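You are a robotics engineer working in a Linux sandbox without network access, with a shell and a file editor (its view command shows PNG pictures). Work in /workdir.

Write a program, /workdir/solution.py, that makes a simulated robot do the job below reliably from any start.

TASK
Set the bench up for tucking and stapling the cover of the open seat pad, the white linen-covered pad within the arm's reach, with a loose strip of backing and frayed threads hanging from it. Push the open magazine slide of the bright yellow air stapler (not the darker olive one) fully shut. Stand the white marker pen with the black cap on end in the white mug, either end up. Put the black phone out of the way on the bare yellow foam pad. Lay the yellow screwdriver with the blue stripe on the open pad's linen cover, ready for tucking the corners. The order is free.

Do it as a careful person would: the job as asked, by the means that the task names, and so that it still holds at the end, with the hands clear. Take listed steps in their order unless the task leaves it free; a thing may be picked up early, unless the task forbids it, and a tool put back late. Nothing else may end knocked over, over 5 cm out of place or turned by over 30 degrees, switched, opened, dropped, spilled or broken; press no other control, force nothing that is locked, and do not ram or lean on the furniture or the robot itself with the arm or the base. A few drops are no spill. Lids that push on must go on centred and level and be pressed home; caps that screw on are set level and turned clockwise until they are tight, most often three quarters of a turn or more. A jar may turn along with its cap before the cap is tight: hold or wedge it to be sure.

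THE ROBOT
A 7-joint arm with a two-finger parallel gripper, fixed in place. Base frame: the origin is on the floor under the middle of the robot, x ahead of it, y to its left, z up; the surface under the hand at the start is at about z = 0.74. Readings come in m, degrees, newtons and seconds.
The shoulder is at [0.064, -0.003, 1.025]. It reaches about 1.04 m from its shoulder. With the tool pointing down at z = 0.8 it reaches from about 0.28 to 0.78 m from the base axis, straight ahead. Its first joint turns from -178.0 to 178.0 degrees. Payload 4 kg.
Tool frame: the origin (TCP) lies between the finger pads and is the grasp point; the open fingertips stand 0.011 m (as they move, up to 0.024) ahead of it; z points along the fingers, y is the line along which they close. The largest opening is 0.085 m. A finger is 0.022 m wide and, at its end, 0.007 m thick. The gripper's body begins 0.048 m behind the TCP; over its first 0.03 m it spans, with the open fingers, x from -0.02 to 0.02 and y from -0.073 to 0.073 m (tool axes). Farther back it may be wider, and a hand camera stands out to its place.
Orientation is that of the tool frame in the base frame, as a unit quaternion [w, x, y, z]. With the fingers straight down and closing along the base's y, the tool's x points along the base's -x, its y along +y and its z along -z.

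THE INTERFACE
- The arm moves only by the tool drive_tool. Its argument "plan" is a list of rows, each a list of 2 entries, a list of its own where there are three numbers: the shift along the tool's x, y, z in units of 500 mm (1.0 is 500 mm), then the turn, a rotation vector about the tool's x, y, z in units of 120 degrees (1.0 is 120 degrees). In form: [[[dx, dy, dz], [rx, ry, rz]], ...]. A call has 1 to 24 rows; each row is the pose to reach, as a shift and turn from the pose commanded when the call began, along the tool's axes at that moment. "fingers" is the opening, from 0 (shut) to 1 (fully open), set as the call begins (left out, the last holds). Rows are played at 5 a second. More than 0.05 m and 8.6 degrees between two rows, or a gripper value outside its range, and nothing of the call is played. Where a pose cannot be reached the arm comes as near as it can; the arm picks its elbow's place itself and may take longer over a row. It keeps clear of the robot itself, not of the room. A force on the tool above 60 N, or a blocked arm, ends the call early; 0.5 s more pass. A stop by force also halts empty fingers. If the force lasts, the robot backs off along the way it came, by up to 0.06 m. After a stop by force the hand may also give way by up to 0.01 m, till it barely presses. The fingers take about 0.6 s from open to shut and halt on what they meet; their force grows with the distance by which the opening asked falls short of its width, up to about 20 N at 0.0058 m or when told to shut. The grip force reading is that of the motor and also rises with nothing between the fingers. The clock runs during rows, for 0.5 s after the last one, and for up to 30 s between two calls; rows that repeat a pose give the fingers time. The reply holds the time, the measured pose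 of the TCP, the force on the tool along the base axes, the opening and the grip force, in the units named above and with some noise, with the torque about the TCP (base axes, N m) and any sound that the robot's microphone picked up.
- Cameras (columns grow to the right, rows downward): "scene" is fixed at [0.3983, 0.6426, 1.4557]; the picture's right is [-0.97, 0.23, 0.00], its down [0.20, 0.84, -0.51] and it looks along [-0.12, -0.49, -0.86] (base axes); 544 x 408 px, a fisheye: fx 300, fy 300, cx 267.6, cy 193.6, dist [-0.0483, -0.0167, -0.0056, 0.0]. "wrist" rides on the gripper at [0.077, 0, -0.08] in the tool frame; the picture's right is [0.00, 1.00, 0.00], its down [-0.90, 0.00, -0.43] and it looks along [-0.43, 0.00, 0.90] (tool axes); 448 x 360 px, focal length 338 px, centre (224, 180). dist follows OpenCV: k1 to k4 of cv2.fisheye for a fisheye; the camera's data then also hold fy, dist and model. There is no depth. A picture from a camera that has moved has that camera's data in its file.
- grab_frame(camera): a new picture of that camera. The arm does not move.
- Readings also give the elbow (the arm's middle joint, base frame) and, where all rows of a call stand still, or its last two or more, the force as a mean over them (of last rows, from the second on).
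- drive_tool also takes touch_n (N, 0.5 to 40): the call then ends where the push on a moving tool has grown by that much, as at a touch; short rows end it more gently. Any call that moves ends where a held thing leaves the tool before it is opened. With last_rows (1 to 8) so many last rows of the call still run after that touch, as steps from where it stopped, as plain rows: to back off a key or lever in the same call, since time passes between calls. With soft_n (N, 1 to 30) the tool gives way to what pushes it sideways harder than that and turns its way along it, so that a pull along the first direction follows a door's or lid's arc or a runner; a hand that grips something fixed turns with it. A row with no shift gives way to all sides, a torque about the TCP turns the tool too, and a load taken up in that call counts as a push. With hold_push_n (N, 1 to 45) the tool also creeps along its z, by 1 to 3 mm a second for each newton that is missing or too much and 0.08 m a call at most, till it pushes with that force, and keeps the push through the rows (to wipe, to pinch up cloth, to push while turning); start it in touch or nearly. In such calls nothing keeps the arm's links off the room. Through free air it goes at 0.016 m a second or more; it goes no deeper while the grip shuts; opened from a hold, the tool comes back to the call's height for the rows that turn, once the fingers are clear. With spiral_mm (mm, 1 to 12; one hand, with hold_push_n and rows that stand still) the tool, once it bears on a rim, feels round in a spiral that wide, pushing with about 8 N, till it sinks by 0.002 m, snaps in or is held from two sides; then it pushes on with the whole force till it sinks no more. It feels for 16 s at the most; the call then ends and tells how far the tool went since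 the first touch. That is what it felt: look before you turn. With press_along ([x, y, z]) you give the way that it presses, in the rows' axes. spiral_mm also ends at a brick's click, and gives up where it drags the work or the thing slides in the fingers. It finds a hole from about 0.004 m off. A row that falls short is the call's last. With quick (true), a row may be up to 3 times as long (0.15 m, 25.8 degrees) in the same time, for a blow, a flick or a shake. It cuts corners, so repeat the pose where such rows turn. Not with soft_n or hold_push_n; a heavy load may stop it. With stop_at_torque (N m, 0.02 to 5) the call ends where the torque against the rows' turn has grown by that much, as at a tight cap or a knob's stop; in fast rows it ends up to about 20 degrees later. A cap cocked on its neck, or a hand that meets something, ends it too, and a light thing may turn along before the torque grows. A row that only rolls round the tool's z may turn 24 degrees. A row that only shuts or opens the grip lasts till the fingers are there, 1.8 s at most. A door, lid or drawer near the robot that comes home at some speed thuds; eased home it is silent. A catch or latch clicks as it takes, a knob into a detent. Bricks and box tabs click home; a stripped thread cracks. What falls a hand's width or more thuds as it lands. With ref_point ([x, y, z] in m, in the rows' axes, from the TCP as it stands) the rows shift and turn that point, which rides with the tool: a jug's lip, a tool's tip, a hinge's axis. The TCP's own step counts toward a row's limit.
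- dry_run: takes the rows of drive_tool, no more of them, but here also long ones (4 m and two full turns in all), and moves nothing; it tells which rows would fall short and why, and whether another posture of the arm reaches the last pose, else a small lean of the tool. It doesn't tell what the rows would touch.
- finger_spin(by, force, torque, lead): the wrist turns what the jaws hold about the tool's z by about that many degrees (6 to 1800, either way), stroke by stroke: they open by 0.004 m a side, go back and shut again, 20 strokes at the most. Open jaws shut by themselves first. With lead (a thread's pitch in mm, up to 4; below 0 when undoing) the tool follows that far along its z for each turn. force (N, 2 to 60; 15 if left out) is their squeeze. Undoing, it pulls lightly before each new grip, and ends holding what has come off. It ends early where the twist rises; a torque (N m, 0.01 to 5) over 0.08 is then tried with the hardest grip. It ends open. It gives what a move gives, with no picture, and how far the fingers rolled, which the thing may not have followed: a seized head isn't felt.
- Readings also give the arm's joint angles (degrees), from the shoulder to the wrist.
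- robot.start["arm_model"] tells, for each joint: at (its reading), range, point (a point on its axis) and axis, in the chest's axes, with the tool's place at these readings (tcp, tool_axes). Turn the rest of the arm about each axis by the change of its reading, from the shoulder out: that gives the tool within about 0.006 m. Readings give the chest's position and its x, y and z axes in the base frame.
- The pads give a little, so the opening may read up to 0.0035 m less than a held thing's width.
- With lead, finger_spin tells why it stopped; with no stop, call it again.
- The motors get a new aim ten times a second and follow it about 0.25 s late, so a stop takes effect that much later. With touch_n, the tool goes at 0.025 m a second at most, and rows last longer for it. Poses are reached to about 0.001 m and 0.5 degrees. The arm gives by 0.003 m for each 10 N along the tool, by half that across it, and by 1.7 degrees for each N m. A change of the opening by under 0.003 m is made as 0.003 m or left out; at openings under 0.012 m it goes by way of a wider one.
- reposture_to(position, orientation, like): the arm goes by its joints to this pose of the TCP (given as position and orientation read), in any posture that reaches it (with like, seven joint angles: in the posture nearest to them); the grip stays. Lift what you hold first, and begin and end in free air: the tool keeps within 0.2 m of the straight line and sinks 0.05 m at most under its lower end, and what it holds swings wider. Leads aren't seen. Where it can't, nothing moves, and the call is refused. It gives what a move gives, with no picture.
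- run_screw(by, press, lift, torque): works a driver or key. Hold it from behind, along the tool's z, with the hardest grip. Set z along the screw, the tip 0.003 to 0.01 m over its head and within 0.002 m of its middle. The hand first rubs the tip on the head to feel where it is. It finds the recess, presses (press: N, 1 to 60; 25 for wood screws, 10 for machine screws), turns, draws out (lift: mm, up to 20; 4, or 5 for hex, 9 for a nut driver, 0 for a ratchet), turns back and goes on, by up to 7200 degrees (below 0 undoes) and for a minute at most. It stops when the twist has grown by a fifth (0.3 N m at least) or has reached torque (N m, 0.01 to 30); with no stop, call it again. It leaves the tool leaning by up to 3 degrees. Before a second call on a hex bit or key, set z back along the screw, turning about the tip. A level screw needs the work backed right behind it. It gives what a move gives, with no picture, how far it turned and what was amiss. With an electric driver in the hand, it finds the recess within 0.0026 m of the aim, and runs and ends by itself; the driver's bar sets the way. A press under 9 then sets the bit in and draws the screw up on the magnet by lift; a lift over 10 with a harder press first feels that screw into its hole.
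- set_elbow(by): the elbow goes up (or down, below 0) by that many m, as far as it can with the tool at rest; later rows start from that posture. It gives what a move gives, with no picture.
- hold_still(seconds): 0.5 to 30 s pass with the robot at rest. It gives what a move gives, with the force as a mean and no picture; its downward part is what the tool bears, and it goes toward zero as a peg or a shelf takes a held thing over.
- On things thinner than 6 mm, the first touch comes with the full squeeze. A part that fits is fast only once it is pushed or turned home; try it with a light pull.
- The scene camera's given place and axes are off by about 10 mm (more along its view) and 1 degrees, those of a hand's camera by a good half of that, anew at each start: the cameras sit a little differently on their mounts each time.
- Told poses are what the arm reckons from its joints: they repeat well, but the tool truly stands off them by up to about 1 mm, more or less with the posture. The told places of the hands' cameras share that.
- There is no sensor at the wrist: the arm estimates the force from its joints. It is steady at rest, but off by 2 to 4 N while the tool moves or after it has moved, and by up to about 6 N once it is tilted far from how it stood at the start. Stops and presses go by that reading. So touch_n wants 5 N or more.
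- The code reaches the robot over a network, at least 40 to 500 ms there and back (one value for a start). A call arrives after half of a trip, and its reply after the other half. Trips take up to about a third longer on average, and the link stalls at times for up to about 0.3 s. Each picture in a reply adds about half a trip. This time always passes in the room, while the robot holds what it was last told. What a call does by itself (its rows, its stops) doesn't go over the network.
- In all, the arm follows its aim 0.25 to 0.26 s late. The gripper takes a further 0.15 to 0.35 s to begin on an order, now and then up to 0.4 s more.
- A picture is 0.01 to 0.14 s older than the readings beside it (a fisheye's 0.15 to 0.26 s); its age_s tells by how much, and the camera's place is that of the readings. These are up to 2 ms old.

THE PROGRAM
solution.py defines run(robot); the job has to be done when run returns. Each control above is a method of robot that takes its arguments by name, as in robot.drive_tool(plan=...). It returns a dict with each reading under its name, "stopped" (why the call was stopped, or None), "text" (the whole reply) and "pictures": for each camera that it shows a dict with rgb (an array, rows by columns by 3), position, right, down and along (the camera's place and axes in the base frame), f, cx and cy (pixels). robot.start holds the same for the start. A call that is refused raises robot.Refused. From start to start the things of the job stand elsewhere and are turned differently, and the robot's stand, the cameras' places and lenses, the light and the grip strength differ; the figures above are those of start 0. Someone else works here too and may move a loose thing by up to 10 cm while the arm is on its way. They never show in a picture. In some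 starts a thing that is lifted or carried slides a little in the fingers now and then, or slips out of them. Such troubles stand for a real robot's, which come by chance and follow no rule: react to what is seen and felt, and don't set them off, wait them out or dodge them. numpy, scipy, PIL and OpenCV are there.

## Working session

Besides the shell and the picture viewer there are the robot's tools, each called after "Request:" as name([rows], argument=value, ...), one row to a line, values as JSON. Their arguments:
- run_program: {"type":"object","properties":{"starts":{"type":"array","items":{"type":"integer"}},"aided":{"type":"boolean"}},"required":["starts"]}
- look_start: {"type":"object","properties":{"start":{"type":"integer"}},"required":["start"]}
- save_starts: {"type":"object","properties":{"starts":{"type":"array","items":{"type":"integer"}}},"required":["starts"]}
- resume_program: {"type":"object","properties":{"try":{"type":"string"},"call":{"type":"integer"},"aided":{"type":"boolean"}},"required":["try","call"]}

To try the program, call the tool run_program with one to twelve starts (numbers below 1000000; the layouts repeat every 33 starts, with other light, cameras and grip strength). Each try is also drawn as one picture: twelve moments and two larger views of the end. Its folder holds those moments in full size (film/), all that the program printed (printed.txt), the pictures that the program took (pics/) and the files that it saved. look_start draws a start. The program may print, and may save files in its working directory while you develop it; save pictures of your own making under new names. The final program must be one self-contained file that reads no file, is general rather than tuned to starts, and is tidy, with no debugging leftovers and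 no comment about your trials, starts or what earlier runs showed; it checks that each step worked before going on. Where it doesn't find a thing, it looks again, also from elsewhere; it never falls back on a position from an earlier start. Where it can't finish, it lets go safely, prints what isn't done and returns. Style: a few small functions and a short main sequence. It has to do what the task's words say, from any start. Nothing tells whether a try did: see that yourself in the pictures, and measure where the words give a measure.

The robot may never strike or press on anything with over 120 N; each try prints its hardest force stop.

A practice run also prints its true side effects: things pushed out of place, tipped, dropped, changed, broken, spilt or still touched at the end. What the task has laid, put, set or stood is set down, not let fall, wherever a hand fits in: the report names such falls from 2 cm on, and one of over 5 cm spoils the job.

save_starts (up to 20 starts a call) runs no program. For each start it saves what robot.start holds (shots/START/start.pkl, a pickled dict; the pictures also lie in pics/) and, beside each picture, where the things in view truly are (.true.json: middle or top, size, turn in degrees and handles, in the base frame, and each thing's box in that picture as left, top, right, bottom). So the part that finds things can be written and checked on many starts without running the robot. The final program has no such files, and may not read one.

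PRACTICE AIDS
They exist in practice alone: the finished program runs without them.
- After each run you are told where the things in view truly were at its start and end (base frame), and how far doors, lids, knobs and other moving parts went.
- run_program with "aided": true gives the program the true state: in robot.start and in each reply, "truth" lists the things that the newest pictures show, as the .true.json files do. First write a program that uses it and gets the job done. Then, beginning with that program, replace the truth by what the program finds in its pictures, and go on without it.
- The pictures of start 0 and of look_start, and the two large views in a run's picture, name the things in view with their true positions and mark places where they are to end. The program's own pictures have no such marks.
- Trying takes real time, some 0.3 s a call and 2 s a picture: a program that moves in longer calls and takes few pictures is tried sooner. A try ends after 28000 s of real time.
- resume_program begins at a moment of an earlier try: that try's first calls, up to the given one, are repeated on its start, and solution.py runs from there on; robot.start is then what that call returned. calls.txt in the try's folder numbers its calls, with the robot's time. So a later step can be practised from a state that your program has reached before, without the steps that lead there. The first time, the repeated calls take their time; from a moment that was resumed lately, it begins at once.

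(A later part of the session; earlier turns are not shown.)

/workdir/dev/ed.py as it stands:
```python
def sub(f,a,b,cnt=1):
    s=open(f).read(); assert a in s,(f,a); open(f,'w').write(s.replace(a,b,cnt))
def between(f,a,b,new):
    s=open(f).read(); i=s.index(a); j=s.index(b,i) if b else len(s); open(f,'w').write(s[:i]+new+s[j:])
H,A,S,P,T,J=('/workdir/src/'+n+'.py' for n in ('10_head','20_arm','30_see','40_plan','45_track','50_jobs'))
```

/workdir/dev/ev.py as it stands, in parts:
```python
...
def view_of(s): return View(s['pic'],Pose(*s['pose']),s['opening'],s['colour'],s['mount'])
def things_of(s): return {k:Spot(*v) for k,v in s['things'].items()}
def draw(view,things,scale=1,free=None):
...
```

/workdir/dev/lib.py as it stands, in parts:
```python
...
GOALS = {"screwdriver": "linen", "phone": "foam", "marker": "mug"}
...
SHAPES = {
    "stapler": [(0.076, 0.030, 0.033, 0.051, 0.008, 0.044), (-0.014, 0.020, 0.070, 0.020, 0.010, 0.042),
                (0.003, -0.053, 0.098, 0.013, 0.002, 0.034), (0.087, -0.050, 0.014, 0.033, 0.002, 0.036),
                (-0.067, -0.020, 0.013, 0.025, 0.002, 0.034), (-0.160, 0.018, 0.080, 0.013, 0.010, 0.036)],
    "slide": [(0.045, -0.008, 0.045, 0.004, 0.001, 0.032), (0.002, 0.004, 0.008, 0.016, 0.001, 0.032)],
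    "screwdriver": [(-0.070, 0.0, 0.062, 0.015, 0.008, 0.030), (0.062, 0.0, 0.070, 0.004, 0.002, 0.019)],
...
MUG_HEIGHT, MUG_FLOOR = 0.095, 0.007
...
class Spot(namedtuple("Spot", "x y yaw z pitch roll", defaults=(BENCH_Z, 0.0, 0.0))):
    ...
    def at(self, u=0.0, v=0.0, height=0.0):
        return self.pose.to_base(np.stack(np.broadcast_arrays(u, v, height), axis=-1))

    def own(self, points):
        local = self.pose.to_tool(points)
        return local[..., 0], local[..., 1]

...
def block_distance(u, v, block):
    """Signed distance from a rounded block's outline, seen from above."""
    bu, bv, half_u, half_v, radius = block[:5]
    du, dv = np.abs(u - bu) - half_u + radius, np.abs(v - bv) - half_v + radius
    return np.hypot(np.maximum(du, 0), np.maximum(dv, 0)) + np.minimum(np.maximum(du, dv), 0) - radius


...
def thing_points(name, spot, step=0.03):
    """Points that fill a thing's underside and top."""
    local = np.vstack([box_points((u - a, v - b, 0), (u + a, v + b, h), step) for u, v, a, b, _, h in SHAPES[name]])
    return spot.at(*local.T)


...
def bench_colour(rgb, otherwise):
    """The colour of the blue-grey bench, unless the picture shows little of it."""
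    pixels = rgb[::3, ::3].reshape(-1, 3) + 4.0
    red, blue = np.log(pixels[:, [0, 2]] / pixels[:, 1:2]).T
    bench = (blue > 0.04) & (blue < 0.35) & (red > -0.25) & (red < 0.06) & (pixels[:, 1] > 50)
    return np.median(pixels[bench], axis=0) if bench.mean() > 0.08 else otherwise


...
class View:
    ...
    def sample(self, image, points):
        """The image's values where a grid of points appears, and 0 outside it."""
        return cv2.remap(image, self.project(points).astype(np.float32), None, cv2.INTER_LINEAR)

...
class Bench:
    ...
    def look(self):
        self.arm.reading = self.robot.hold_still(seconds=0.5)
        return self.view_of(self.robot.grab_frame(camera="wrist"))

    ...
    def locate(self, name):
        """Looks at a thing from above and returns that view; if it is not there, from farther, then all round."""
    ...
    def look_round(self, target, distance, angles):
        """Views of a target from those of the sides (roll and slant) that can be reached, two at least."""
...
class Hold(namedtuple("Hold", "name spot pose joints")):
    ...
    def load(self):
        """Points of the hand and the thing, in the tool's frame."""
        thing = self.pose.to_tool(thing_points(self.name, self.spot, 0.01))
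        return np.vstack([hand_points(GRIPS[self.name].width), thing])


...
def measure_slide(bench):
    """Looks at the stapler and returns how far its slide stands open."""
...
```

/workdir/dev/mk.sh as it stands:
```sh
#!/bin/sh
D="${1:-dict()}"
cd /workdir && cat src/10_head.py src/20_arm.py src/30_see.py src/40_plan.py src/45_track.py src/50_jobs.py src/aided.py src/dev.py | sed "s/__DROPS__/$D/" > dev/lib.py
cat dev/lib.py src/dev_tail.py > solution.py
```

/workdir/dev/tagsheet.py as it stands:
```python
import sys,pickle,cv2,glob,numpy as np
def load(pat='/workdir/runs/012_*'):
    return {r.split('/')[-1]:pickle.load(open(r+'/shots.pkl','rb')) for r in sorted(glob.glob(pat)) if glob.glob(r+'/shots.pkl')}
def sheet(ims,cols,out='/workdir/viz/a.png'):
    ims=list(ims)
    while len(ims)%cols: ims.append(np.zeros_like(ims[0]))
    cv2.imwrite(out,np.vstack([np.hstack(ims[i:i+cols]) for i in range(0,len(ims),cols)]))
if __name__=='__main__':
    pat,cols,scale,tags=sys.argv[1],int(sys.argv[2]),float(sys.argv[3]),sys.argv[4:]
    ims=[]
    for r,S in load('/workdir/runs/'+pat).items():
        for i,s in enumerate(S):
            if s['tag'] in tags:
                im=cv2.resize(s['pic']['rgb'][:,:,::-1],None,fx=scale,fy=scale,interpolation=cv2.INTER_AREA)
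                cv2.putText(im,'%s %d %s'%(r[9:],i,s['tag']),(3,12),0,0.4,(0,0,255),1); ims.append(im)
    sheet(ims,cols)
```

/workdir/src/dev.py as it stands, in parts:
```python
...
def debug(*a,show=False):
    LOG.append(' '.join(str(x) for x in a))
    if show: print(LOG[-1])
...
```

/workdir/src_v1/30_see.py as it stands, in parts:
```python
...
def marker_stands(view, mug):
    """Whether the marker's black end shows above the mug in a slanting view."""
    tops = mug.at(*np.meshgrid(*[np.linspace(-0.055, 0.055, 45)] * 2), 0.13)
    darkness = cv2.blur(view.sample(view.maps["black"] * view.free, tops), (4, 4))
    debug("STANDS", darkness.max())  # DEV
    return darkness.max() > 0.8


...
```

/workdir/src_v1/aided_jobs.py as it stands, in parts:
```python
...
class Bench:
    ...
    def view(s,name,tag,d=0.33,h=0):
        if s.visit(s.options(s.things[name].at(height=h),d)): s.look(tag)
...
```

```bash
cd /workdir && cat > dev/t10.py <<'E'
from ev import *
S=pickle.load(open('/workdir/runs/020_start28/shots.pkl','rb')); ims=[]
for i in (37,38,45):
    v=view_of(S[i]); print(S[i]['colour']); ims.append(draw(v,things_of(S[i])))
for i in (37,38,45):
    v=view_of(S[i]); ims.append(np.uint8(255*np.dstack([v.maps['bench'],v.maps['grey'],v.maps['foam']])))
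S=pickle.load(open('/workdir/runs/020_start35/shots.pkl','rb'))
for i in (61,62,46): ims.append(draw(view_of(S[i]),things_of(S[i])))
tagsheet.sheet(ims,3)
E
cd dev && python3 t10.py
```

```text
[106. 114. 135.]
[ 93.  96. 104.]
[ 89.  92. 101.]
```

View /workdir/viz/a.png

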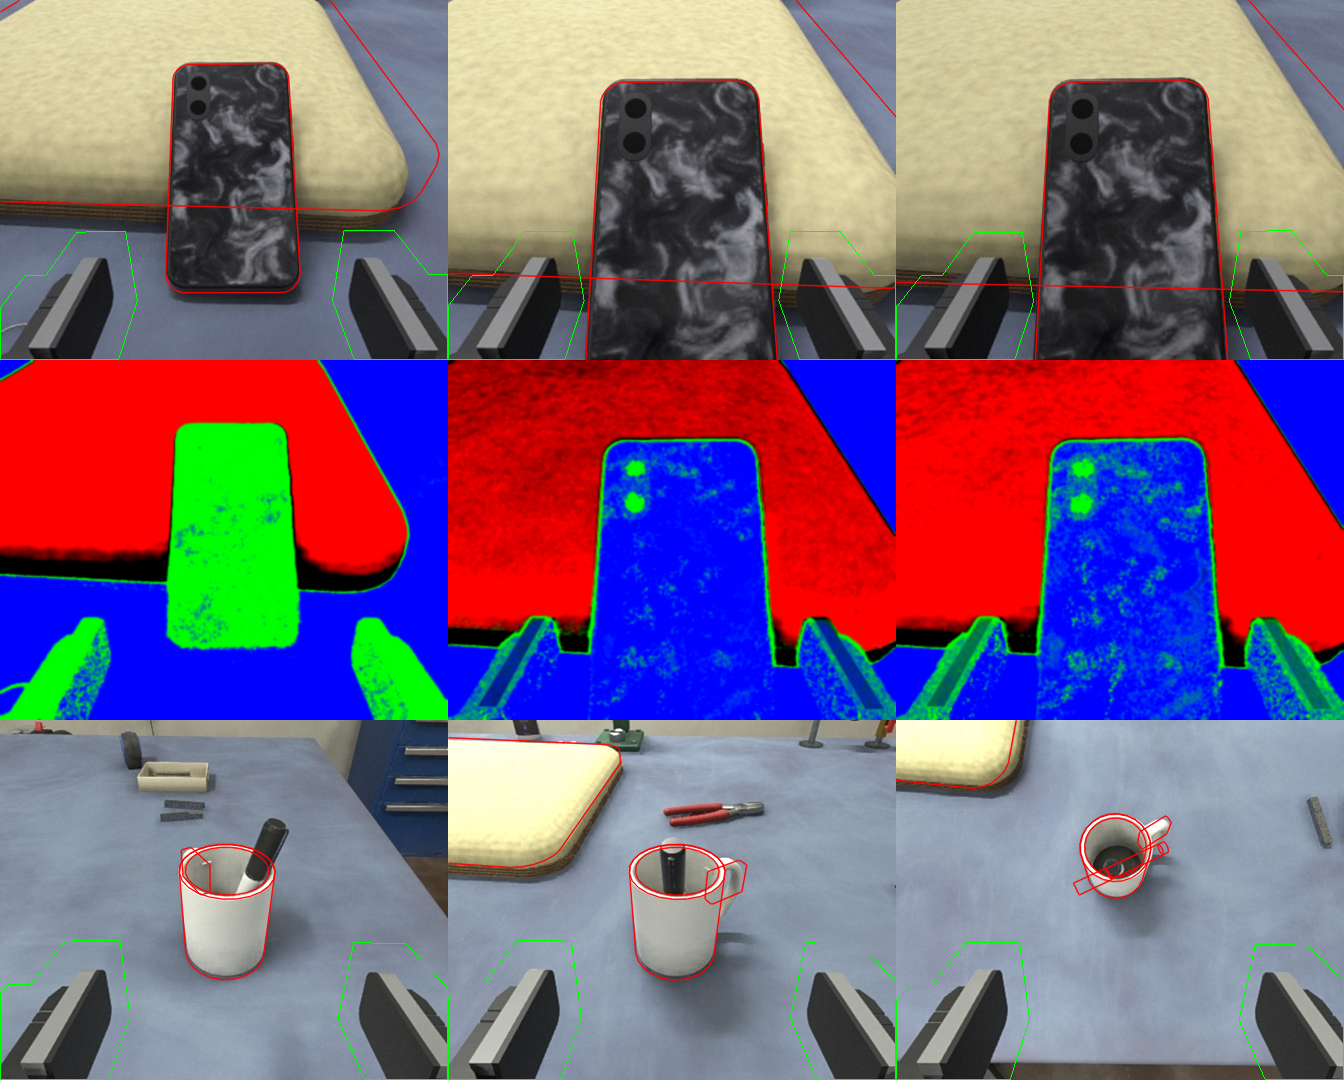

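```bash
cd /workdir && python3 - <<'E'
import pickle,glob,numpy as np
for r in sorted(glob.glob('runs/01[789]*')+glob.glob('runs/020*')):
    S=pickle.load(open(r+'/shots.pkl','rb')); c=np.array([s['colour'] for s in S]); b=np.log(c[:,2]/c[:,1]); rr=np.log(c[:,0]/c[:,1])
    print(r[5:],'blue first %.2f med7 %.2f min %.2f max %.2f'%(b[0],np.median(b[:7]),b.min(),b.max()),'red %.2f %.2f'%(rr.min(),rr.max()),'g %d %d %d'%(c[:,1].min(),np.median(c[:,1]),c[:,1].max()), [S[i]['tag'][:10] for i in np.where(b<np.median(b)-0.035)[0]][:5])
E
```

```text
017_start12 blue first 0.16 med7 0.15 min 0.14 max 0.16 red -0.11 -0.07 g 74 101 121 []
017_start13 blue first 0.14 med7 0.14 min 0.13 max 0.15 red -0.08 -0.06 g 89 110 134 []
017_start17 blue first 0.13 med7 0.13 min 0.12 max 0.14 red -0.06 -0.02 g 91 117 155 []
017_start18 blue first 0.13 med7 0.12 min 0.12 max 0.14 red -0.05 -0.02 g 73 98 131 []
017_start19 blue first 0.15 med7 0.15 min 0.14 max 0.16 red -0.08 -0.05 g 86 115 140 []
017_start22 blue first 0.13 med7 0.13 min 0.12 max 0.14 red -0.07 -0.04 g 84 102 117 []
017_start23 blue first 0.19 med7 0.19 min 0.17 max 0.19 red -0.13 -0.10 g 90 107 127 []
017_start24 blue first 0.16 med7 0.16 min 0.15 max 0.17 red -0.10 -0.08 g 75 99 128 []
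018_start34 blue first 0.16 med7 0.16 min 0.14 max 0.18 red -0.10 -0.06 g 97 120 138 []
018_start35 blue first 0.12 med7 0.11 min 0.10 max 0.13 red -0.09 -0.05 g 110 150 182 []
018_start38 blue first 0.13 med7 0.12 min 0.10 max 0.13 red -0.09 -0.06 g 86 115 132 []
018_start39 blue first 0.15 med7 0.15 min 0.13 max 0.16 red -0.07 -0.03 g 76 92 103 []
018_start40 blue first 0.17 med7 0.16 min 0.15 max 0.17 red -0.09 -0.07 g 74 95 116 []
018_start42 blue first 0.16 med7 0.15 min 0.14 max 0.16 red -0.07 -0.04 g 73 93 108 []
018_start44 blue first 0.15 med7 0.15 min 0.14 max 0.16 red -0.11 -0.07 g 77 105 127 []
018_start47 blue first 0.14 med7 0.14 min 0.13 max 0.15 red -0.06 -0.03 g 78 96 115 []
018_start48 blue first 0.15 med7 0.14 min 0.13 max 0.15 red -0.07 -0.05 g 85 112 127 []
018_start53 blue first 0.16 med7 0.17 min 0.07 max 0.18 red -0.09 -0.05 g 84 104 123 ['still_ther', 'still_ther', 'still_ther', 'still_ther', 'still_ther']
018_start54 blue first 0.13 med7 0.13 min 0.12 max 0.14 red -0.05 -0.02 g 86 113 139 []
018_start66 blue first 0.14 med7 0.15 min 0.14 max 0.16 red -0.10 -0.06 g 87 105 126 []
019_start25 blue first 0.11 med7 0.11 min 0.10 max 0.13 red -0.05 -0.01 g 87 101 132 []
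019_start26 blue first 0.15 med7 0.14 min 0.13 max 0.16 red -0.09 -0.06 g 108 128 155 []
019_start28 blue first 0.18 med7 0.18 min 0.17 max 0.19 red -0.08 -0.05 g 90 116 141 []
019_start29 blue first 0.16 med7 0.16 min 0.15 max 0.18 red -0.10 -0.07 g 89 117 130 []
019_start35 blue first 0.12 med7 0.11 min 0.10 max 0.13 red -0.09 -0.06 g 105 155 178 []
019_start39 blue first 0.15 med7 0.15 min 0.13 max 0.17 red -0.07 -0.03 g 72 91 107 []
020_start28 blue first 0.18 med7 0.18 min 0.07 max 0.19 red -0.08 -0.01 g 90 118 136 ['still_ther', 'still_ther', 'still_ther', 'still_ther', 'still_ther']
020_start30 blue first 0.16 med7 0.15 min 0.13 max 0.16 red -0.11 -0.07 g 101 125 142 []
020_start35 blue first 0.12 med7 0.11 min 0.10 max 0.13 red -0.09 -0.05 g 113 153 175 []
```

```bash
cd /workdir && python3 - <<'E'
import sys; sys.path.insert(0,'dev')
from ed import *
between(S,'def bench_colour','def colour_maps','''def bench_colour(rgb, colour):
    """The colour of the blue-grey bench, drawn from the pixels of about the last estimate's hue."""
    pixels = rgb[::3, ::3].reshape(-1, 3) + 4.0
    hues = np.log(pixels[:, [0, 2]] / pixels[:, 1:2])
    for _ in range(3):
        bench = (np.abs(hues - np.log(colour[[0, 2]] / colour[1])) < (0.08, 0.05)).all(axis=1) & (pixels[:, 1] > 50)
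        if bench.mean() > 0.08:
            colour = np.median(pixels[bench], axis=0)
    return colour


''')
between(S,'def marker_top','def fit_mount','''def marker_stands(views, mug):
    """Whether slanting views agree on a place well above the mug's rim where the marker's black end shows."""
    grid, darkest = np.meshgrid(*[np.linspace(-0.055, 0.055, 45)] * 2), 0.0
    for height in (0.126, 0.136):
        black = [view.sample(view.maps["black"] * view.free, mug.at(*grid, height)) for view in views]
        darkest = max(darkest, cv2.blur(np.min(black, axis=0), (4, 4)).max())
    debug("STANDS", darkest)  # DEV
    return darkest > 0.7


''')
between(J,'def is_done','def work_on','''def marker_is_in_mug(bench):
    """Looks into the mug from two sides, unless the marker is known to lie on the bench."""
    if "marker" in bench.things and "marker" not in bench.dropped:
        return False
    bench.locate("mug")
    mug = bench.things["mug"]
    if not marker_stands(bench.look_round(mug.at(height=MUG_HEIGHT), 0.28, ((-45, 50), (45, 50))), mug):
        return False
    bench.things.pop("marker", None)
    bench.things["standing marker"] = mug
    return True


def is_done(bench, name):
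    """Checks one job by a fresh look."""
    if name == "marker":
        return marker_is_in_mug(bench)
    if name not in bench.finished:
        return False
    if name == "stapler":
        return measure_slide(bench) < (0.01 if bench.latched else 0.0)
    bench.locate(name)
    pad = bench.things[GOALS[name]]
    return block_distance(*pad.own(thing_points(name, bench.things[name])), SHAPES[GOALS[name]][0]).max() < 0


''')
E
sh dev/mk.sh; cat > dev/t11.py <<'E'
from ev import *
import glob
for r in sorted(glob.glob('/workdir/runs/018*')+glob.glob('/workdir/runs/020*')):
    S=pickle.load(open(r+'/shots.pkl','rb')); c=np.array([105.,115,135]); out=[]
    for s in S: c=bench_colour(s['pic']['rgb'],c); out.append(c)
    c=np.array(out); old=np.array([s['colour'] for s in S]); b=np.log(c[:,2]/c[:,1]); bo=np.log(old[:,2]/old[:,1])
    print(r[14:],'first %.3f (%.3f) min %.3f max %.3f'%(b[0],bo[0],b.min(),b.max()),'diff blue med %.3f max %.3f'%(np.median(b-bo),np.abs(b-bo).max()),'g',np.percentile(c[:,1]-old[:,1],[0,50,100]))
E
cd dev; python3 t11.py; cd ..; grep -B3 -m1 'TROUBLE phone test' runs/019_start35/log.txt | cut -c1-40;  grep -B3 -m1 'TROUBLE phone the phone has moved' runs/019_start28/log.txt | cut -c1-40
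```

```text
018_start34 first 0.163 (0.155) min 0.140 max 0.176 diff blue med 0.000 max 0.012 g [0. 0. 6.]
018_start35 first 0.111 (0.118) min 0.096 max 0.127 diff blue med 0.000 max 0.009 g [0. 0. 1.]
018_start38 first 0.128 (0.128) min 0.105 max 0.131 diff blue med 0.000 max 0.010 g [0. 0. 1.]
018_start39 first 0.149 (0.149) min 0.135 max 0.157 diff blue med 0.000 max 0.013 g [0. 0. 1.]
018_start40 first 0.164 (0.166) min 0.155 max 0.172 diff blue med 0.000 max 0.011 g [0. 0. 1.]
018_start42 first 0.157 (0.157) min 0.135 max 0.161 diff blue med 0.000 max 0.012 g [0. 0. 1.]
018_start44 first 0.153 (0.146) min 0.140 max 0.165 diff blue med 0.000 max 0.010 g [0. 0. 1.]
018_start47 first 0.137 (0.137) min 0.126 max 0.147 diff blue med 0.000 max 0.011 g [0. 0. 1.]
018_start48 first 0.149 (0.149) min 0.128 max 0.150 diff blue med 0.000 max 0.010 g [0. 0. 1.]
018_start53 first 0.170 (0.163) min 0.159 max 0.182 diff blue med 0.000 max 0.097 g [ 0.  0. 23.]
018_start54 first 0.134 (0.134) min 0.124 max 0.143 diff blue med 0.000 max 0.012 g [0. 0. 1.]
018_start66 first 0.151 (0.144) min 0.139 max 0.166 diff blue med 0.000 max 0.010 g [0. 0. 2.]
020_start28 first 0.176 (0.176) min 0.168 max 0.191 diff blue med 0.000 max 0.103 g [ 0.  1. 41.]
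020_start30 first 0.148 (0.156) min 0.134 max 0.162 diff blue med 0.000 max 0.010 g [0. 0. 3.]
020_start35 first 0.111 (0.118) min 0.095 max 0.133 diff blue med 0.000 max 0.007 g [0. 0. 1.]
   t=401.6 [0.7086, -0.2253, 0.863] F [1
   t=402.9 [0.7078, -0.2201, 0.8918] F [
   t=404.3 [0.7039, -0.206, 0.971] F [1.
TROUBLE phone test drop
   t=398.4 [0.5287, -0.0093, 0.7931] F [
   t=399.6 [0.5133, -0.0092, 0.8183] F [
   t=400.8 [0.4735, -0.0098, 0.8883] F [
TROUBLE phone the phone has moved
```

```bash
cd /workdir; ls; wc -l src/*.py; cat dev/mk.sh
```

```text
dev
pics
runs
shots
solution.py
src
src_v1
start0
viz
  232 src/10_head.py
  220 src/20_arm.py
  308 src/30_see.py
  224 src/40_plan.py
  143 src/45_track.py
  253 src/50_jobs.py
   19 src/aided.py
   87 src/aided_jobs.py
   44 src/dev.py
    5 src/dev_tail.py
 1535 total
#!/bin/sh
D="${1:-dict()}"
cd /workdir && cat src/10_head.py src/20_arm.py src/30_see.py src/40_plan.py src/45_track.py src/50_jobs.py src/aided.py src/dev.py | sed "s/__DROPS__/$D/" > dev/lib.py
cat dev/lib.py src/dev_tail.py > solution.py
```

```bash
cd /workdir; cat src/10_head.py src/20_arm.py
```

```text
"""Sets the upholstery bench up: shuts the stapler's magazine, lays the screwdriver on the
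linen pad, puts the phone on the foam pad and stands the marker in the mug.

Lengths are in metres and angles in radians, in the robot's base frame.
"""
import itertools
from collections import namedtuple
from contextlib import suppress
from functools import lru_cache, partial

import cv2
import numpy as np
from scipy import ndimage
from scipy.optimize import least_squares, minimize
from scipy.spatial.transform import Rotation

BENCH_Z = 0.74
PAD_Z = 0.796
TRAVEL_Z = 0.96
FULL_OPENING = 0.085
STAND_OFF = 0.11
UP = np.array([0.0, 0.0, 1.0])
rad = np.radians

GOALS = {"screwdriver": "linen", "phone": "foam", "marker": "mug"}
PADS = ("foam", "linen")

# Outlines in each thing's own frame (u along it, v to its left), as rounded blocks:
# (u, v, half length, half width, corner radius, height).
SHAPES = {
    "stapler": [(0.076, 0.030, 0.033, 0.051, 0.008, 0.044), (-0.014, 0.020, 0.070, 0.020, 0.010, 0.042),
                (0.003, -0.053, 0.098, 0.013, 0.002, 0.034), (0.087, -0.050, 0.014, 0.033, 0.002, 0.036),
                (-0.067, -0.020, 0.013, 0.025, 0.002, 0.034), (-0.160, 0.018, 0.080, 0.013, 0.010, 0.036)],
    "slide": [(0.045, -0.008, 0.045, 0.004, 0.001, 0.032), (0.002, 0.004, 0.008, 0.016, 0.001, 0.032)],
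    "screwdriver": [(-0.070, 0.0, 0.062, 0.015, 0.008, 0.030), (0.062, 0.0, 0.070, 0.004, 0.002, 0.019)],
    "phone": [(0.0, 0.0, 0.076, 0.040, 0.012, 0.010)],
    "marker": [(0.0, 0.0, 0.0675, 0.009, 0.003, 0.018)],
    "mug": [(0.0, 0.0, 0.039, 0.039, 0.039, 0.095), (0.055, 0.0, 0.022, 0.008, 0.006, 0.088)],
    "standing marker": [(0.0, 0.0, 0.05, 0.05, 0.05, 0.142)],
    "foam": [(0.0, 0.0, 0.226, 0.226, 0.050, 0.056)],
    "linen": [(0.0, 0.0, 0.226, 0.226, 0.040, 0.058)],
}
MUG_HEIGHT, MUG_FLOOR = 0.095, 0.007
MARKER_HALF = 0.0675
SLIDE_SHUT_U, SLIDE_V, SLIDE_HEIGHT, SLIDE_TRAVEL = -0.102, -0.054, 0.022, 0.11

# How each loose thing is gripped: its width there, the opening for the approach, the
# fingertips' height over the bench, and the places along it that may be taken.
Grip = namedtuple("Grip", "width opening tip_height places")
GRIPS = {
    "screwdriver": Grip(0.030, 0.048, 0.004, (-0.052, -0.066, -0.082, -0.098)),
    "phone": Grip(0.080, FULL_OPENING, 0.001, (0.0, -0.008, 0.008)),
    "marker": Grip(0.018, 0.038, 0.0015, (-0.043, 0.043)),
}


# ---------------------------------------------------------------- geometry

def turn(axis, angle):
    return cv2.Rodrigues(np.asarray(axis, float) * angle)[0]


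def rotvec(matrix):
    return Rotation.from_matrix(matrix).as_rotvec()


def heading(angle):
    return np.array([np.cos(angle), np.sin(angle), 0.0])


def wrap(angle):
    return (angle + np.pi) % (2 * np.pi) - np.pi


def tool_axes(azimuth, tilt=0.0, lean=0.0):
    """Fingers down, tilted towards the azimuth, with the camera on that side; lean tips them sideways."""
    return turn(UP, azimuth) @ turn((1, 0, 0), lean) @ turn((0, 1, 0), -tilt) @ np.diag([1.0, -1.0, -1.0])


class Pose(namedtuple("Pose", "p R")):
    """Place and axes of the tool."""

    def shifted(self, by):
        return Pose(self.p + by, self.R)

    def backed(self, distance):
        return self.shifted(-distance * self.R[:, 2])

    def to_base(self, points):
        return points @ self.R.T + self.p

    def to_tool(self, points):
        return (points - self.p) @ self.R

    def carrying(self, local):
        """A pose given in this one's frame, in the base frame."""
        return Pose(self.to_base(local.p), self.R @ local.R)

    def seen_from(self, frame):
        return Pose(frame.to_tool(self.p), frame.R.T @ self.R)

    def gap(self, other):
        return np.linalg.norm(other.p - self.p), np.linalg.norm(rotvec(self.R.T @ other.R))

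    def steps_to(self, other, step, twist=rad(7)):
        distance, angle = self.gap(other)
        count = max(1, int(np.ceil(max(distance / step, angle / twist))))
        spin = rotvec(self.R.T @ other.R)
        return [Pose(self.p + (other.p - self.p) * k, self.R @ turn(spin, k))
                for k in np.arange(1, count + 1) / count]


class Spot(namedtuple("Spot", "x y yaw z pitch roll", defaults=(BENCH_Z, 0.0, 0.0))):
    """Where a thing lies: the middle of its underside, its heading and, if it leans, its tilt."""

    @property
    def pose(self):
        return Pose(np.array([self.x, self.y, self.z]), turn(UP, self.yaw) @ turn((self.roll, self.pitch, 0), 1))

    def at(self, u=0.0, v=0.0, height=0.0):
        return self.pose.to_base(np.stack(np.broadcast_arrays(u, v, height), axis=-1))

    def own(self, points):
        local = self.pose.to_tool(points)
        return local[..., 0], local[..., 1]

    def nudged(self, u=0.0, v=0.0, yaw=0.0, z=0.0, pitch=0.0, roll=0.0):
        x, y, _ = u * heading(self.yaw) + v * heading(self.yaw + np.pi / 2)
        return Spot(*np.add(self, (x, y, yaw, z, pitch, roll)))

    def distance(self, other):
        return np.hypot(self.x - other.x, self.y - other.y)


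ORIGIN = Spot(0.0, 0.0, 0.0, 0.0)


def block_distance(u, v, block):
    """Signed distance from a rounded block's outline, seen from above."""
    bu, bv, half_u, half_v, radius = block[:5]
    du, dv = np.abs(u - bu) - half_u + radius, np.abs(v - bv) - half_v + radius
    return np.hypot(np.maximum(du, 0), np.maximum(dv, 0)) + np.minimum(np.maximum(du, dv), 0) - radius


def clearance(points, things, skip=()):
    """Least distance from the points to the things on the bench; negative inside them."""
    least = 1.0
    for name, spot in things.items():
        if name not in skip:
            u, v = spot.own(points)
            for block in SHAPES[name]:
                side, above = block_distance(u, v, block), points[:, 2] - spot.z - block[5]
                outside = np.hypot(np.maximum(side, 0), np.maximum(above, 0))
                least = min(least, (outside + np.minimum(np.maximum(side, above), 0)).min())
    return least


def skyline(points, things, margin):
    """The height of the highest thing within a margin of each point, seen from above."""
    top = np.full(len(points), BENCH_Z)
    for name, spot in things.items():
        u, v = spot.own(points)
        for block in SHAPES[name]:
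            top = np.where(block_distance(u, v, block) < margin, np.maximum(top, spot.z + block[5]), top)
    return top


def pad_under(spot, things, margin=0.0):
    """The name of the pad under a spot's middle or within a margin of it, or None."""
    for pad in PADS:
        if pad in things and block_distance(*things[pad].own(spot.at()), SHAPES[pad][0]) < margin:
            return pad
    return None


def supporting_pad(spot, things):
    """The name of the pad that a thing lies or leans on, or None."""
    return pad_under(spot, things, 0.08) if spot.z > BENCH_Z + 0.005 else None


def slide_spot(stapler, gap):
    """Where the end of the magazine slide is when it stands open by the gap."""
    return Spot(*stapler.at(SLIDE_SHUT_U - gap, SLIDE_V)[:2], stapler.yaw)


def box_points(low, high, step):
    grid = np.meshgrid(*(np.linspace(a, b, int(np.ceil((b - a) / step)) + 1) for a, b in zip(low, high)))
    return np.stack(grid, -1).reshape(-1, 3)


def thing_points(name, spot, step=0.03):
    """Points that fill a thing's underside and top."""
    local = np.vstack([box_points((u - a, v - b, 0), (u + a, v + b, h), step) for u, v, a, b, _, h in SHAPES[name]])
    return spot.at(*local.T)


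def fingertip(opening):
    """How far the fingertips stand ahead of the TCP; they move on an arc."""
    return np.sqrt(0.0568 ** 2 - (opening / 2 - 0.0054) ** 2) - 0.032


def finger_boxes(opening, margin=0.0):
    """Points that fill the tip, the middle and the knuckle of each finger."""
    half, tip = opening / 2, fingertip(opening)
    boxes = [((-0.011, half, tip - 0.018), (0.011, half + 0.007, tip), 0.008),
             ((-0.011, half, tip - 0.038), (0.011, half + 0.013, tip - 0.022), 0.012),
             ((-0.019, half, -0.078), (0.019, half + 0.030, tip - 0.044), 0.015)]
    return [box_points(np.subtract(low, margin), np.add(high, margin), step) * (1, side, 1)
            for low, high, step in boxes for side in (1, -1)]


def finger_points(opening):
    return np.vstack(finger_boxes(opening))


def body_points():
    ring = np.array([heading(a) for a in np.linspace(0, 2 * np.pi, 12, endpoint=False)])
    barrel = [ring * (0.038 if z > -0.22 else 0.048) + z * UP for z in np.arange(-0.078, -0.36, -0.025)]
    return np.vstack(barrel + [box_points((-0.02, -0.04, -0.078), (0.02, 0.04, -0.048), 0.02),
                               box_points((-0.058, -0.018, -0.11), (-0.035, 0.018, -0.068), 0.02),
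                               box_points((0.058, -0.015, -0.105), (0.098, 0.015, -0.068), 0.02),
                               box_points((0.04, -0.047, -0.16), (0.078, 0.047, -0.118), 0.025)])


BODY = body_points()
CAMERA_PLACE, CAMERA_TILT = np.array([0.077, 0.0, -0.08]), rad(25.5)
CAMERA_AXES = turn((0, 1, 0), -CAMERA_TILT) @ turn(UP, np.pi / 2)


def hand_points(opening):
    return np.vstack([finger_points(opening), BODY])


# ---------------------------------------------------------------- the arm

def measured_pose(reading):
    w, x, y, z = reading["orientation"]
    return Pose(np.array(reading["position"], float), Rotation.from_quat([x, y, z, w]).as_matrix())


class Kinematics:
    """The arm's model, for choosing poses and postures before moving."""

    def __init__(self, start):
        model, chest = start["arm_model"], np.array(start["chest axes"])
        self.rest, self.rest_pose = rad(model["at"]), measured_pose(start)
        self.low, self.high = (rad(model["range"]) + rad([5, -5])).T
        self.points = np.array(model["point"]) @ chest + start["chest position"]
        self.axes = np.array(model["axis"]) @ chest
        self.axes /= np.linalg.norm(self.axes, axis=1, keepdims=True)
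        self.shoulder = np.array([*self.points[0, :2], self.points[1, 2]])
        chain = [self.points[1], self.points[3], self.points[5], self.rest_pose.p]
        self.upper, self.fore, self.hand = np.linalg.norm(np.diff(chain, axis=0), axis=1)

    def forward(self, joints):
        R, shift, points, axes = np.eye(3), np.zeros(3), [], []
        for point, axis, angle in zip(self.points, self.axes, joints - self.rest):
            points.append(R @ point + shift)
            axes.append(R @ axis)
            step = turn(axis, angle)
            shift, R = shift + R @ (point - step @ point), R @ step
        return Pose(R @ self.rest_pose.p + shift, R @ self.rest_pose.R), np.array(points), np.array(axes)

    def stretch(self, p, R):
        """Distance from the shoulder to the wrist, as a share of the straight arm."""
        return np.linalg.norm(p - self.hand * R[:, 2] - self.shoulder, axis=-1) / (self.upper + self.fore)

    def strain(self, p, R):
        """0 at a comfortable reach, 1 at the limit."""
        stretch = self.stretch(p, R)
        return np.maximum(np.maximum(stretch - 0.92, 0) / 0.068, np.maximum(0.48 - stretch, 0) / 0.11)

    def lifted(self, pose, joints, height=TRAVEL_Z):
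        """The pose and posture with the arm swung up at the shoulder until the hand is above a height."""
        start, hand = self.forward(joints)[0], hand_points(FULL_OPENING)
        for swing in rad(np.arange(0, 60, 1.0)):
            posture = joints - swing * np.eye(7)[1]
            now = self.forward(posture)[0]
            raised = Pose(pose.p + now.p - start.p, now.R @ start.R.T @ pose.R)
            if raised.to_base(hand)[:, 2].min() > height:
                break
        return raised, posture

    def solve(self, pose, joints):
        for _ in range(30):
            now, points, axes = self.forward(joints)
            error = np.r_[pose.p - now.p, 0.3 * rotvec(pose.R @ now.R.T)]
            if np.linalg.norm(error) < 1e-3:
                return joints
            jacobian = np.r_[np.cross(axes, now.p - points).T, 0.3 * axes.T]
            step = jacobian.T @ np.linalg.solve(jacobian @ jacobian.T + 1e-4 * np.eye(6), error)
            joints = np.clip(joints + step * min(1, 0.3 / np.abs(step).max()), self.low, self.high)
        return None

    def postures(self, pose):
        """Elbow-up postures that reach the pose, the least twisted first."""
        if self.strain(*pose) > 1:
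            return []
        wrist = pose.backed(self.hand).p - self.shoulder
        a, b, c = self.upper, self.fore, np.linalg.norm(wrist)
        pitch = np.arccos(wrist[2] / c) - np.arccos((a * a + c * c - b * b) / (2 * a * c))
        bend = np.arccos((c * c - a * a - b * b) / (2 * a * b))
        joints = np.array([np.arctan2(wrist[1], wrist[0]), pitch, 0, bend, 0, 0, 0])
        straight, _, axes = self.forward(joints)
        frame = np.c_[np.cross(axes[5], axes[4]), axes[5], axes[4]]
        first, middle, last = Rotation.from_matrix(frame.T @ pose.R @ straight.R.T @ frame).as_euler("ZYZ")
        last *= np.sign(axes[4] @ axes[6])
        seeds = [(first, middle, last), (wrap(first + np.pi), -middle, wrap(last + np.pi))]
        found = [self.solve(pose, np.clip(np.r_[joints[:4], seed], self.low, self.high)) for seed in seeds]
        return sorted((q for q in found if q is not None and abs(q[2]) < rad(45)), key=self.twist)

    @staticmethod
    def twist(joints):
        return np.sum((joints[[2, 4, 6]] / rad([90, 150, 170])) ** 2)

    def follow(self, joints, poses):
        """The posture after moving through the poses, or None where a joint would run out."""
        for pose in poses:
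            before = joints
            joints = self.solve(pose, joints) if self.strain(*pose) <= 1 else None
            if joints is None or abs(joints[2]) > rad(70) or np.abs(joints - before).max() > rad(60):
                return None
        return joints


class Trouble(Exception):
    """A step did not go as planned; the job is taken up again from a new look."""


class Arm:
    """Motions of the arm and gripper, keeping track of the commanded pose."""

    def __init__(self, robot):
        self.robot, self.reading = robot, robot.start
        self.model = Kinematics(robot.start)
        self.pose = measured_pose(robot.start)
        self.holding = False

    @property
    def opening(self):
        return self.reading["gripper_width"]

    @property
    def joints(self):
        return rad(self.reading["joint angles"])

    def heard_click(self):
        return "click" in str(self.reading.get("heard"))

    def rows(self, poses):
        """The poses as shifts and turns from the present one; the turns run on past half a circle."""
        rows, last = [], np.zeros(3)
        for p, R in poses:
            short = rotvec(self.pose.R.T @ R)
            long = short * (1 - 2 * np.pi / max(np.linalg.norm(short), 1e-9))
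            last = long if np.linalg.norm(short - last) > 1.3 * np.pi else short
            rows.append([(self.pose.to_tool(p) / 0.5).tolist(), (last / rad(120)).tolist()])
        return rows

    def note(self, reading, aim):
        """Takes in a reply and tells whether the tool got to its aim."""
        self.reading = reading
        distance, angle = aim.gap(measured_pose(reading))
        arrived = not reading["stopped"] and distance < 0.005 and angle < rad(2.5)
        self.pose = aim if arrived else measured_pose(reading)
        debug_move(reading, arrived, distance, angle)  # DEV
        if self.holding and (self.opening < 0.004 or "left the tool" in (reading["stopped"] or "")):
            self.holding = False
            raise Trouble("the thing slipped out of the fingers")
        return arrived

    def drive(self, poses, **options):
        for first in range(0, len(poses), 20):
            part = poses[first:first + 20]
            if not self.note(self.robot.drive_tool(plan=self.rows(part), **options), part[-1]):
                return False
        return True

    def line(self, pose, step=0.03, **options):
        return self.drive(self.pose.steps_to(pose, step), **options)

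    def go(self, pose, step=0.03):
        if not self.line(pose, step):
            raise Trouble("the arm was stopped on its way")

    def can_follow(self, poses):
        stride = int(np.ceil(len(poses) / 23))
        reply = self.robot.dry_run(plan=self.rows(poses[::-stride][::-1]))
        debug("dry", reply["text"][:200])  # DEV
        return not reply.get("would fall short")

    def set_opening(self, opening):
        self.drive([self.pose] * 5, fingers=float(np.clip(opening / FULL_OPENING, 0, 1)))

    def reposture(self, pose, joints, splits=3):
        """Goes to a pose by the joints; a way that the robot refuses is tried in halves, then straight."""
        x, y, z, w = Rotation.from_matrix(pose.R).as_quat().tolist()
        try:
            reply = self.robot.reposture_to(position=pose.p.tolist(), orientation=[w, x, y, z],
                                            like=np.degrees(joints).tolist())
        except self.robot.Refused as refusal:
            debug("REFUSED", splits, pose.p.round(3), np.degrees(joints).round(), refusal)  # DEV
            if np.abs(joints - self.joints).max() < rad(50) and self.can_follow(self.pose.steps_to(pose, 0.03)):
                return self.go(pose)
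            if not splits:
                raise Trouble(f"no way to a pose ({refusal})")
            halfway = (self.joints + joints) / 2
            self.reposture(*self.model.lifted(self.model.forward(halfway)[0], halfway), splits - 1)
            return self.reposture(pose, joints, splits - 1)
        if not self.note(reply, pose) and self.pose.gap(pose)[0] > 0.02:
            raise Trouble("the arm was stopped on its way")

    def rise(self, height=TRAVEL_Z):
        above = self.model.lifted(self.pose, self.joints, height)[0]
        if above.gap(self.pose)[0] > 0.015:
            self.line(above)

    def travel(self, pose, joints, height=TRAVEL_Z):
        """Takes the hand to a pose by way of travelling height; empty fingers open on the way."""
        if self.pose.gap(pose)[0] > 0.02 or np.abs(joints - self.joints).max() > rad(40):
            self.rise(height)
            if not self.holding and self.opening < FULL_OPENING - 0.002:
                self.set_opening(FULL_OPENING)
            self.reposture(*self.model.lifted(pose, joints, height))
        if self.pose.gap(pose)[0] > 0.001 or self.pose.gap(pose)[1] > rad(0.5):
            self.go(pose)

    def visit(self, poses):
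        """Takes the hand to the first of the poses that it can get to."""
        for pose in poses:
            for joints in self.model.postures(pose)[:1]:
                try:
                    self.travel(pose, joints)
                    return True
                except Trouble:
                    debug("VISIT FAILED")  # DEV
                    continue
        return False

    def lower_until_touch(self, depth):
        """Lowers the tool until it meets something; a touch counts once it is felt twice at one height."""
        bottom, felt = self.pose.shifted(-depth * UP), None
        for _ in range(5):
            if self.line(bottom, 0.004, touch_n=6):
                return False
            height = self.pose.p[2]
            if felt is not None and abs(height - felt) < 0.002:
                return True
            felt = height
            self.line(Pose(np.r_[bottom.p[:2], height + 0.006], bottom.R), 0.004)
        return not self.line(bottom, 0.004, touch_n=8)
```

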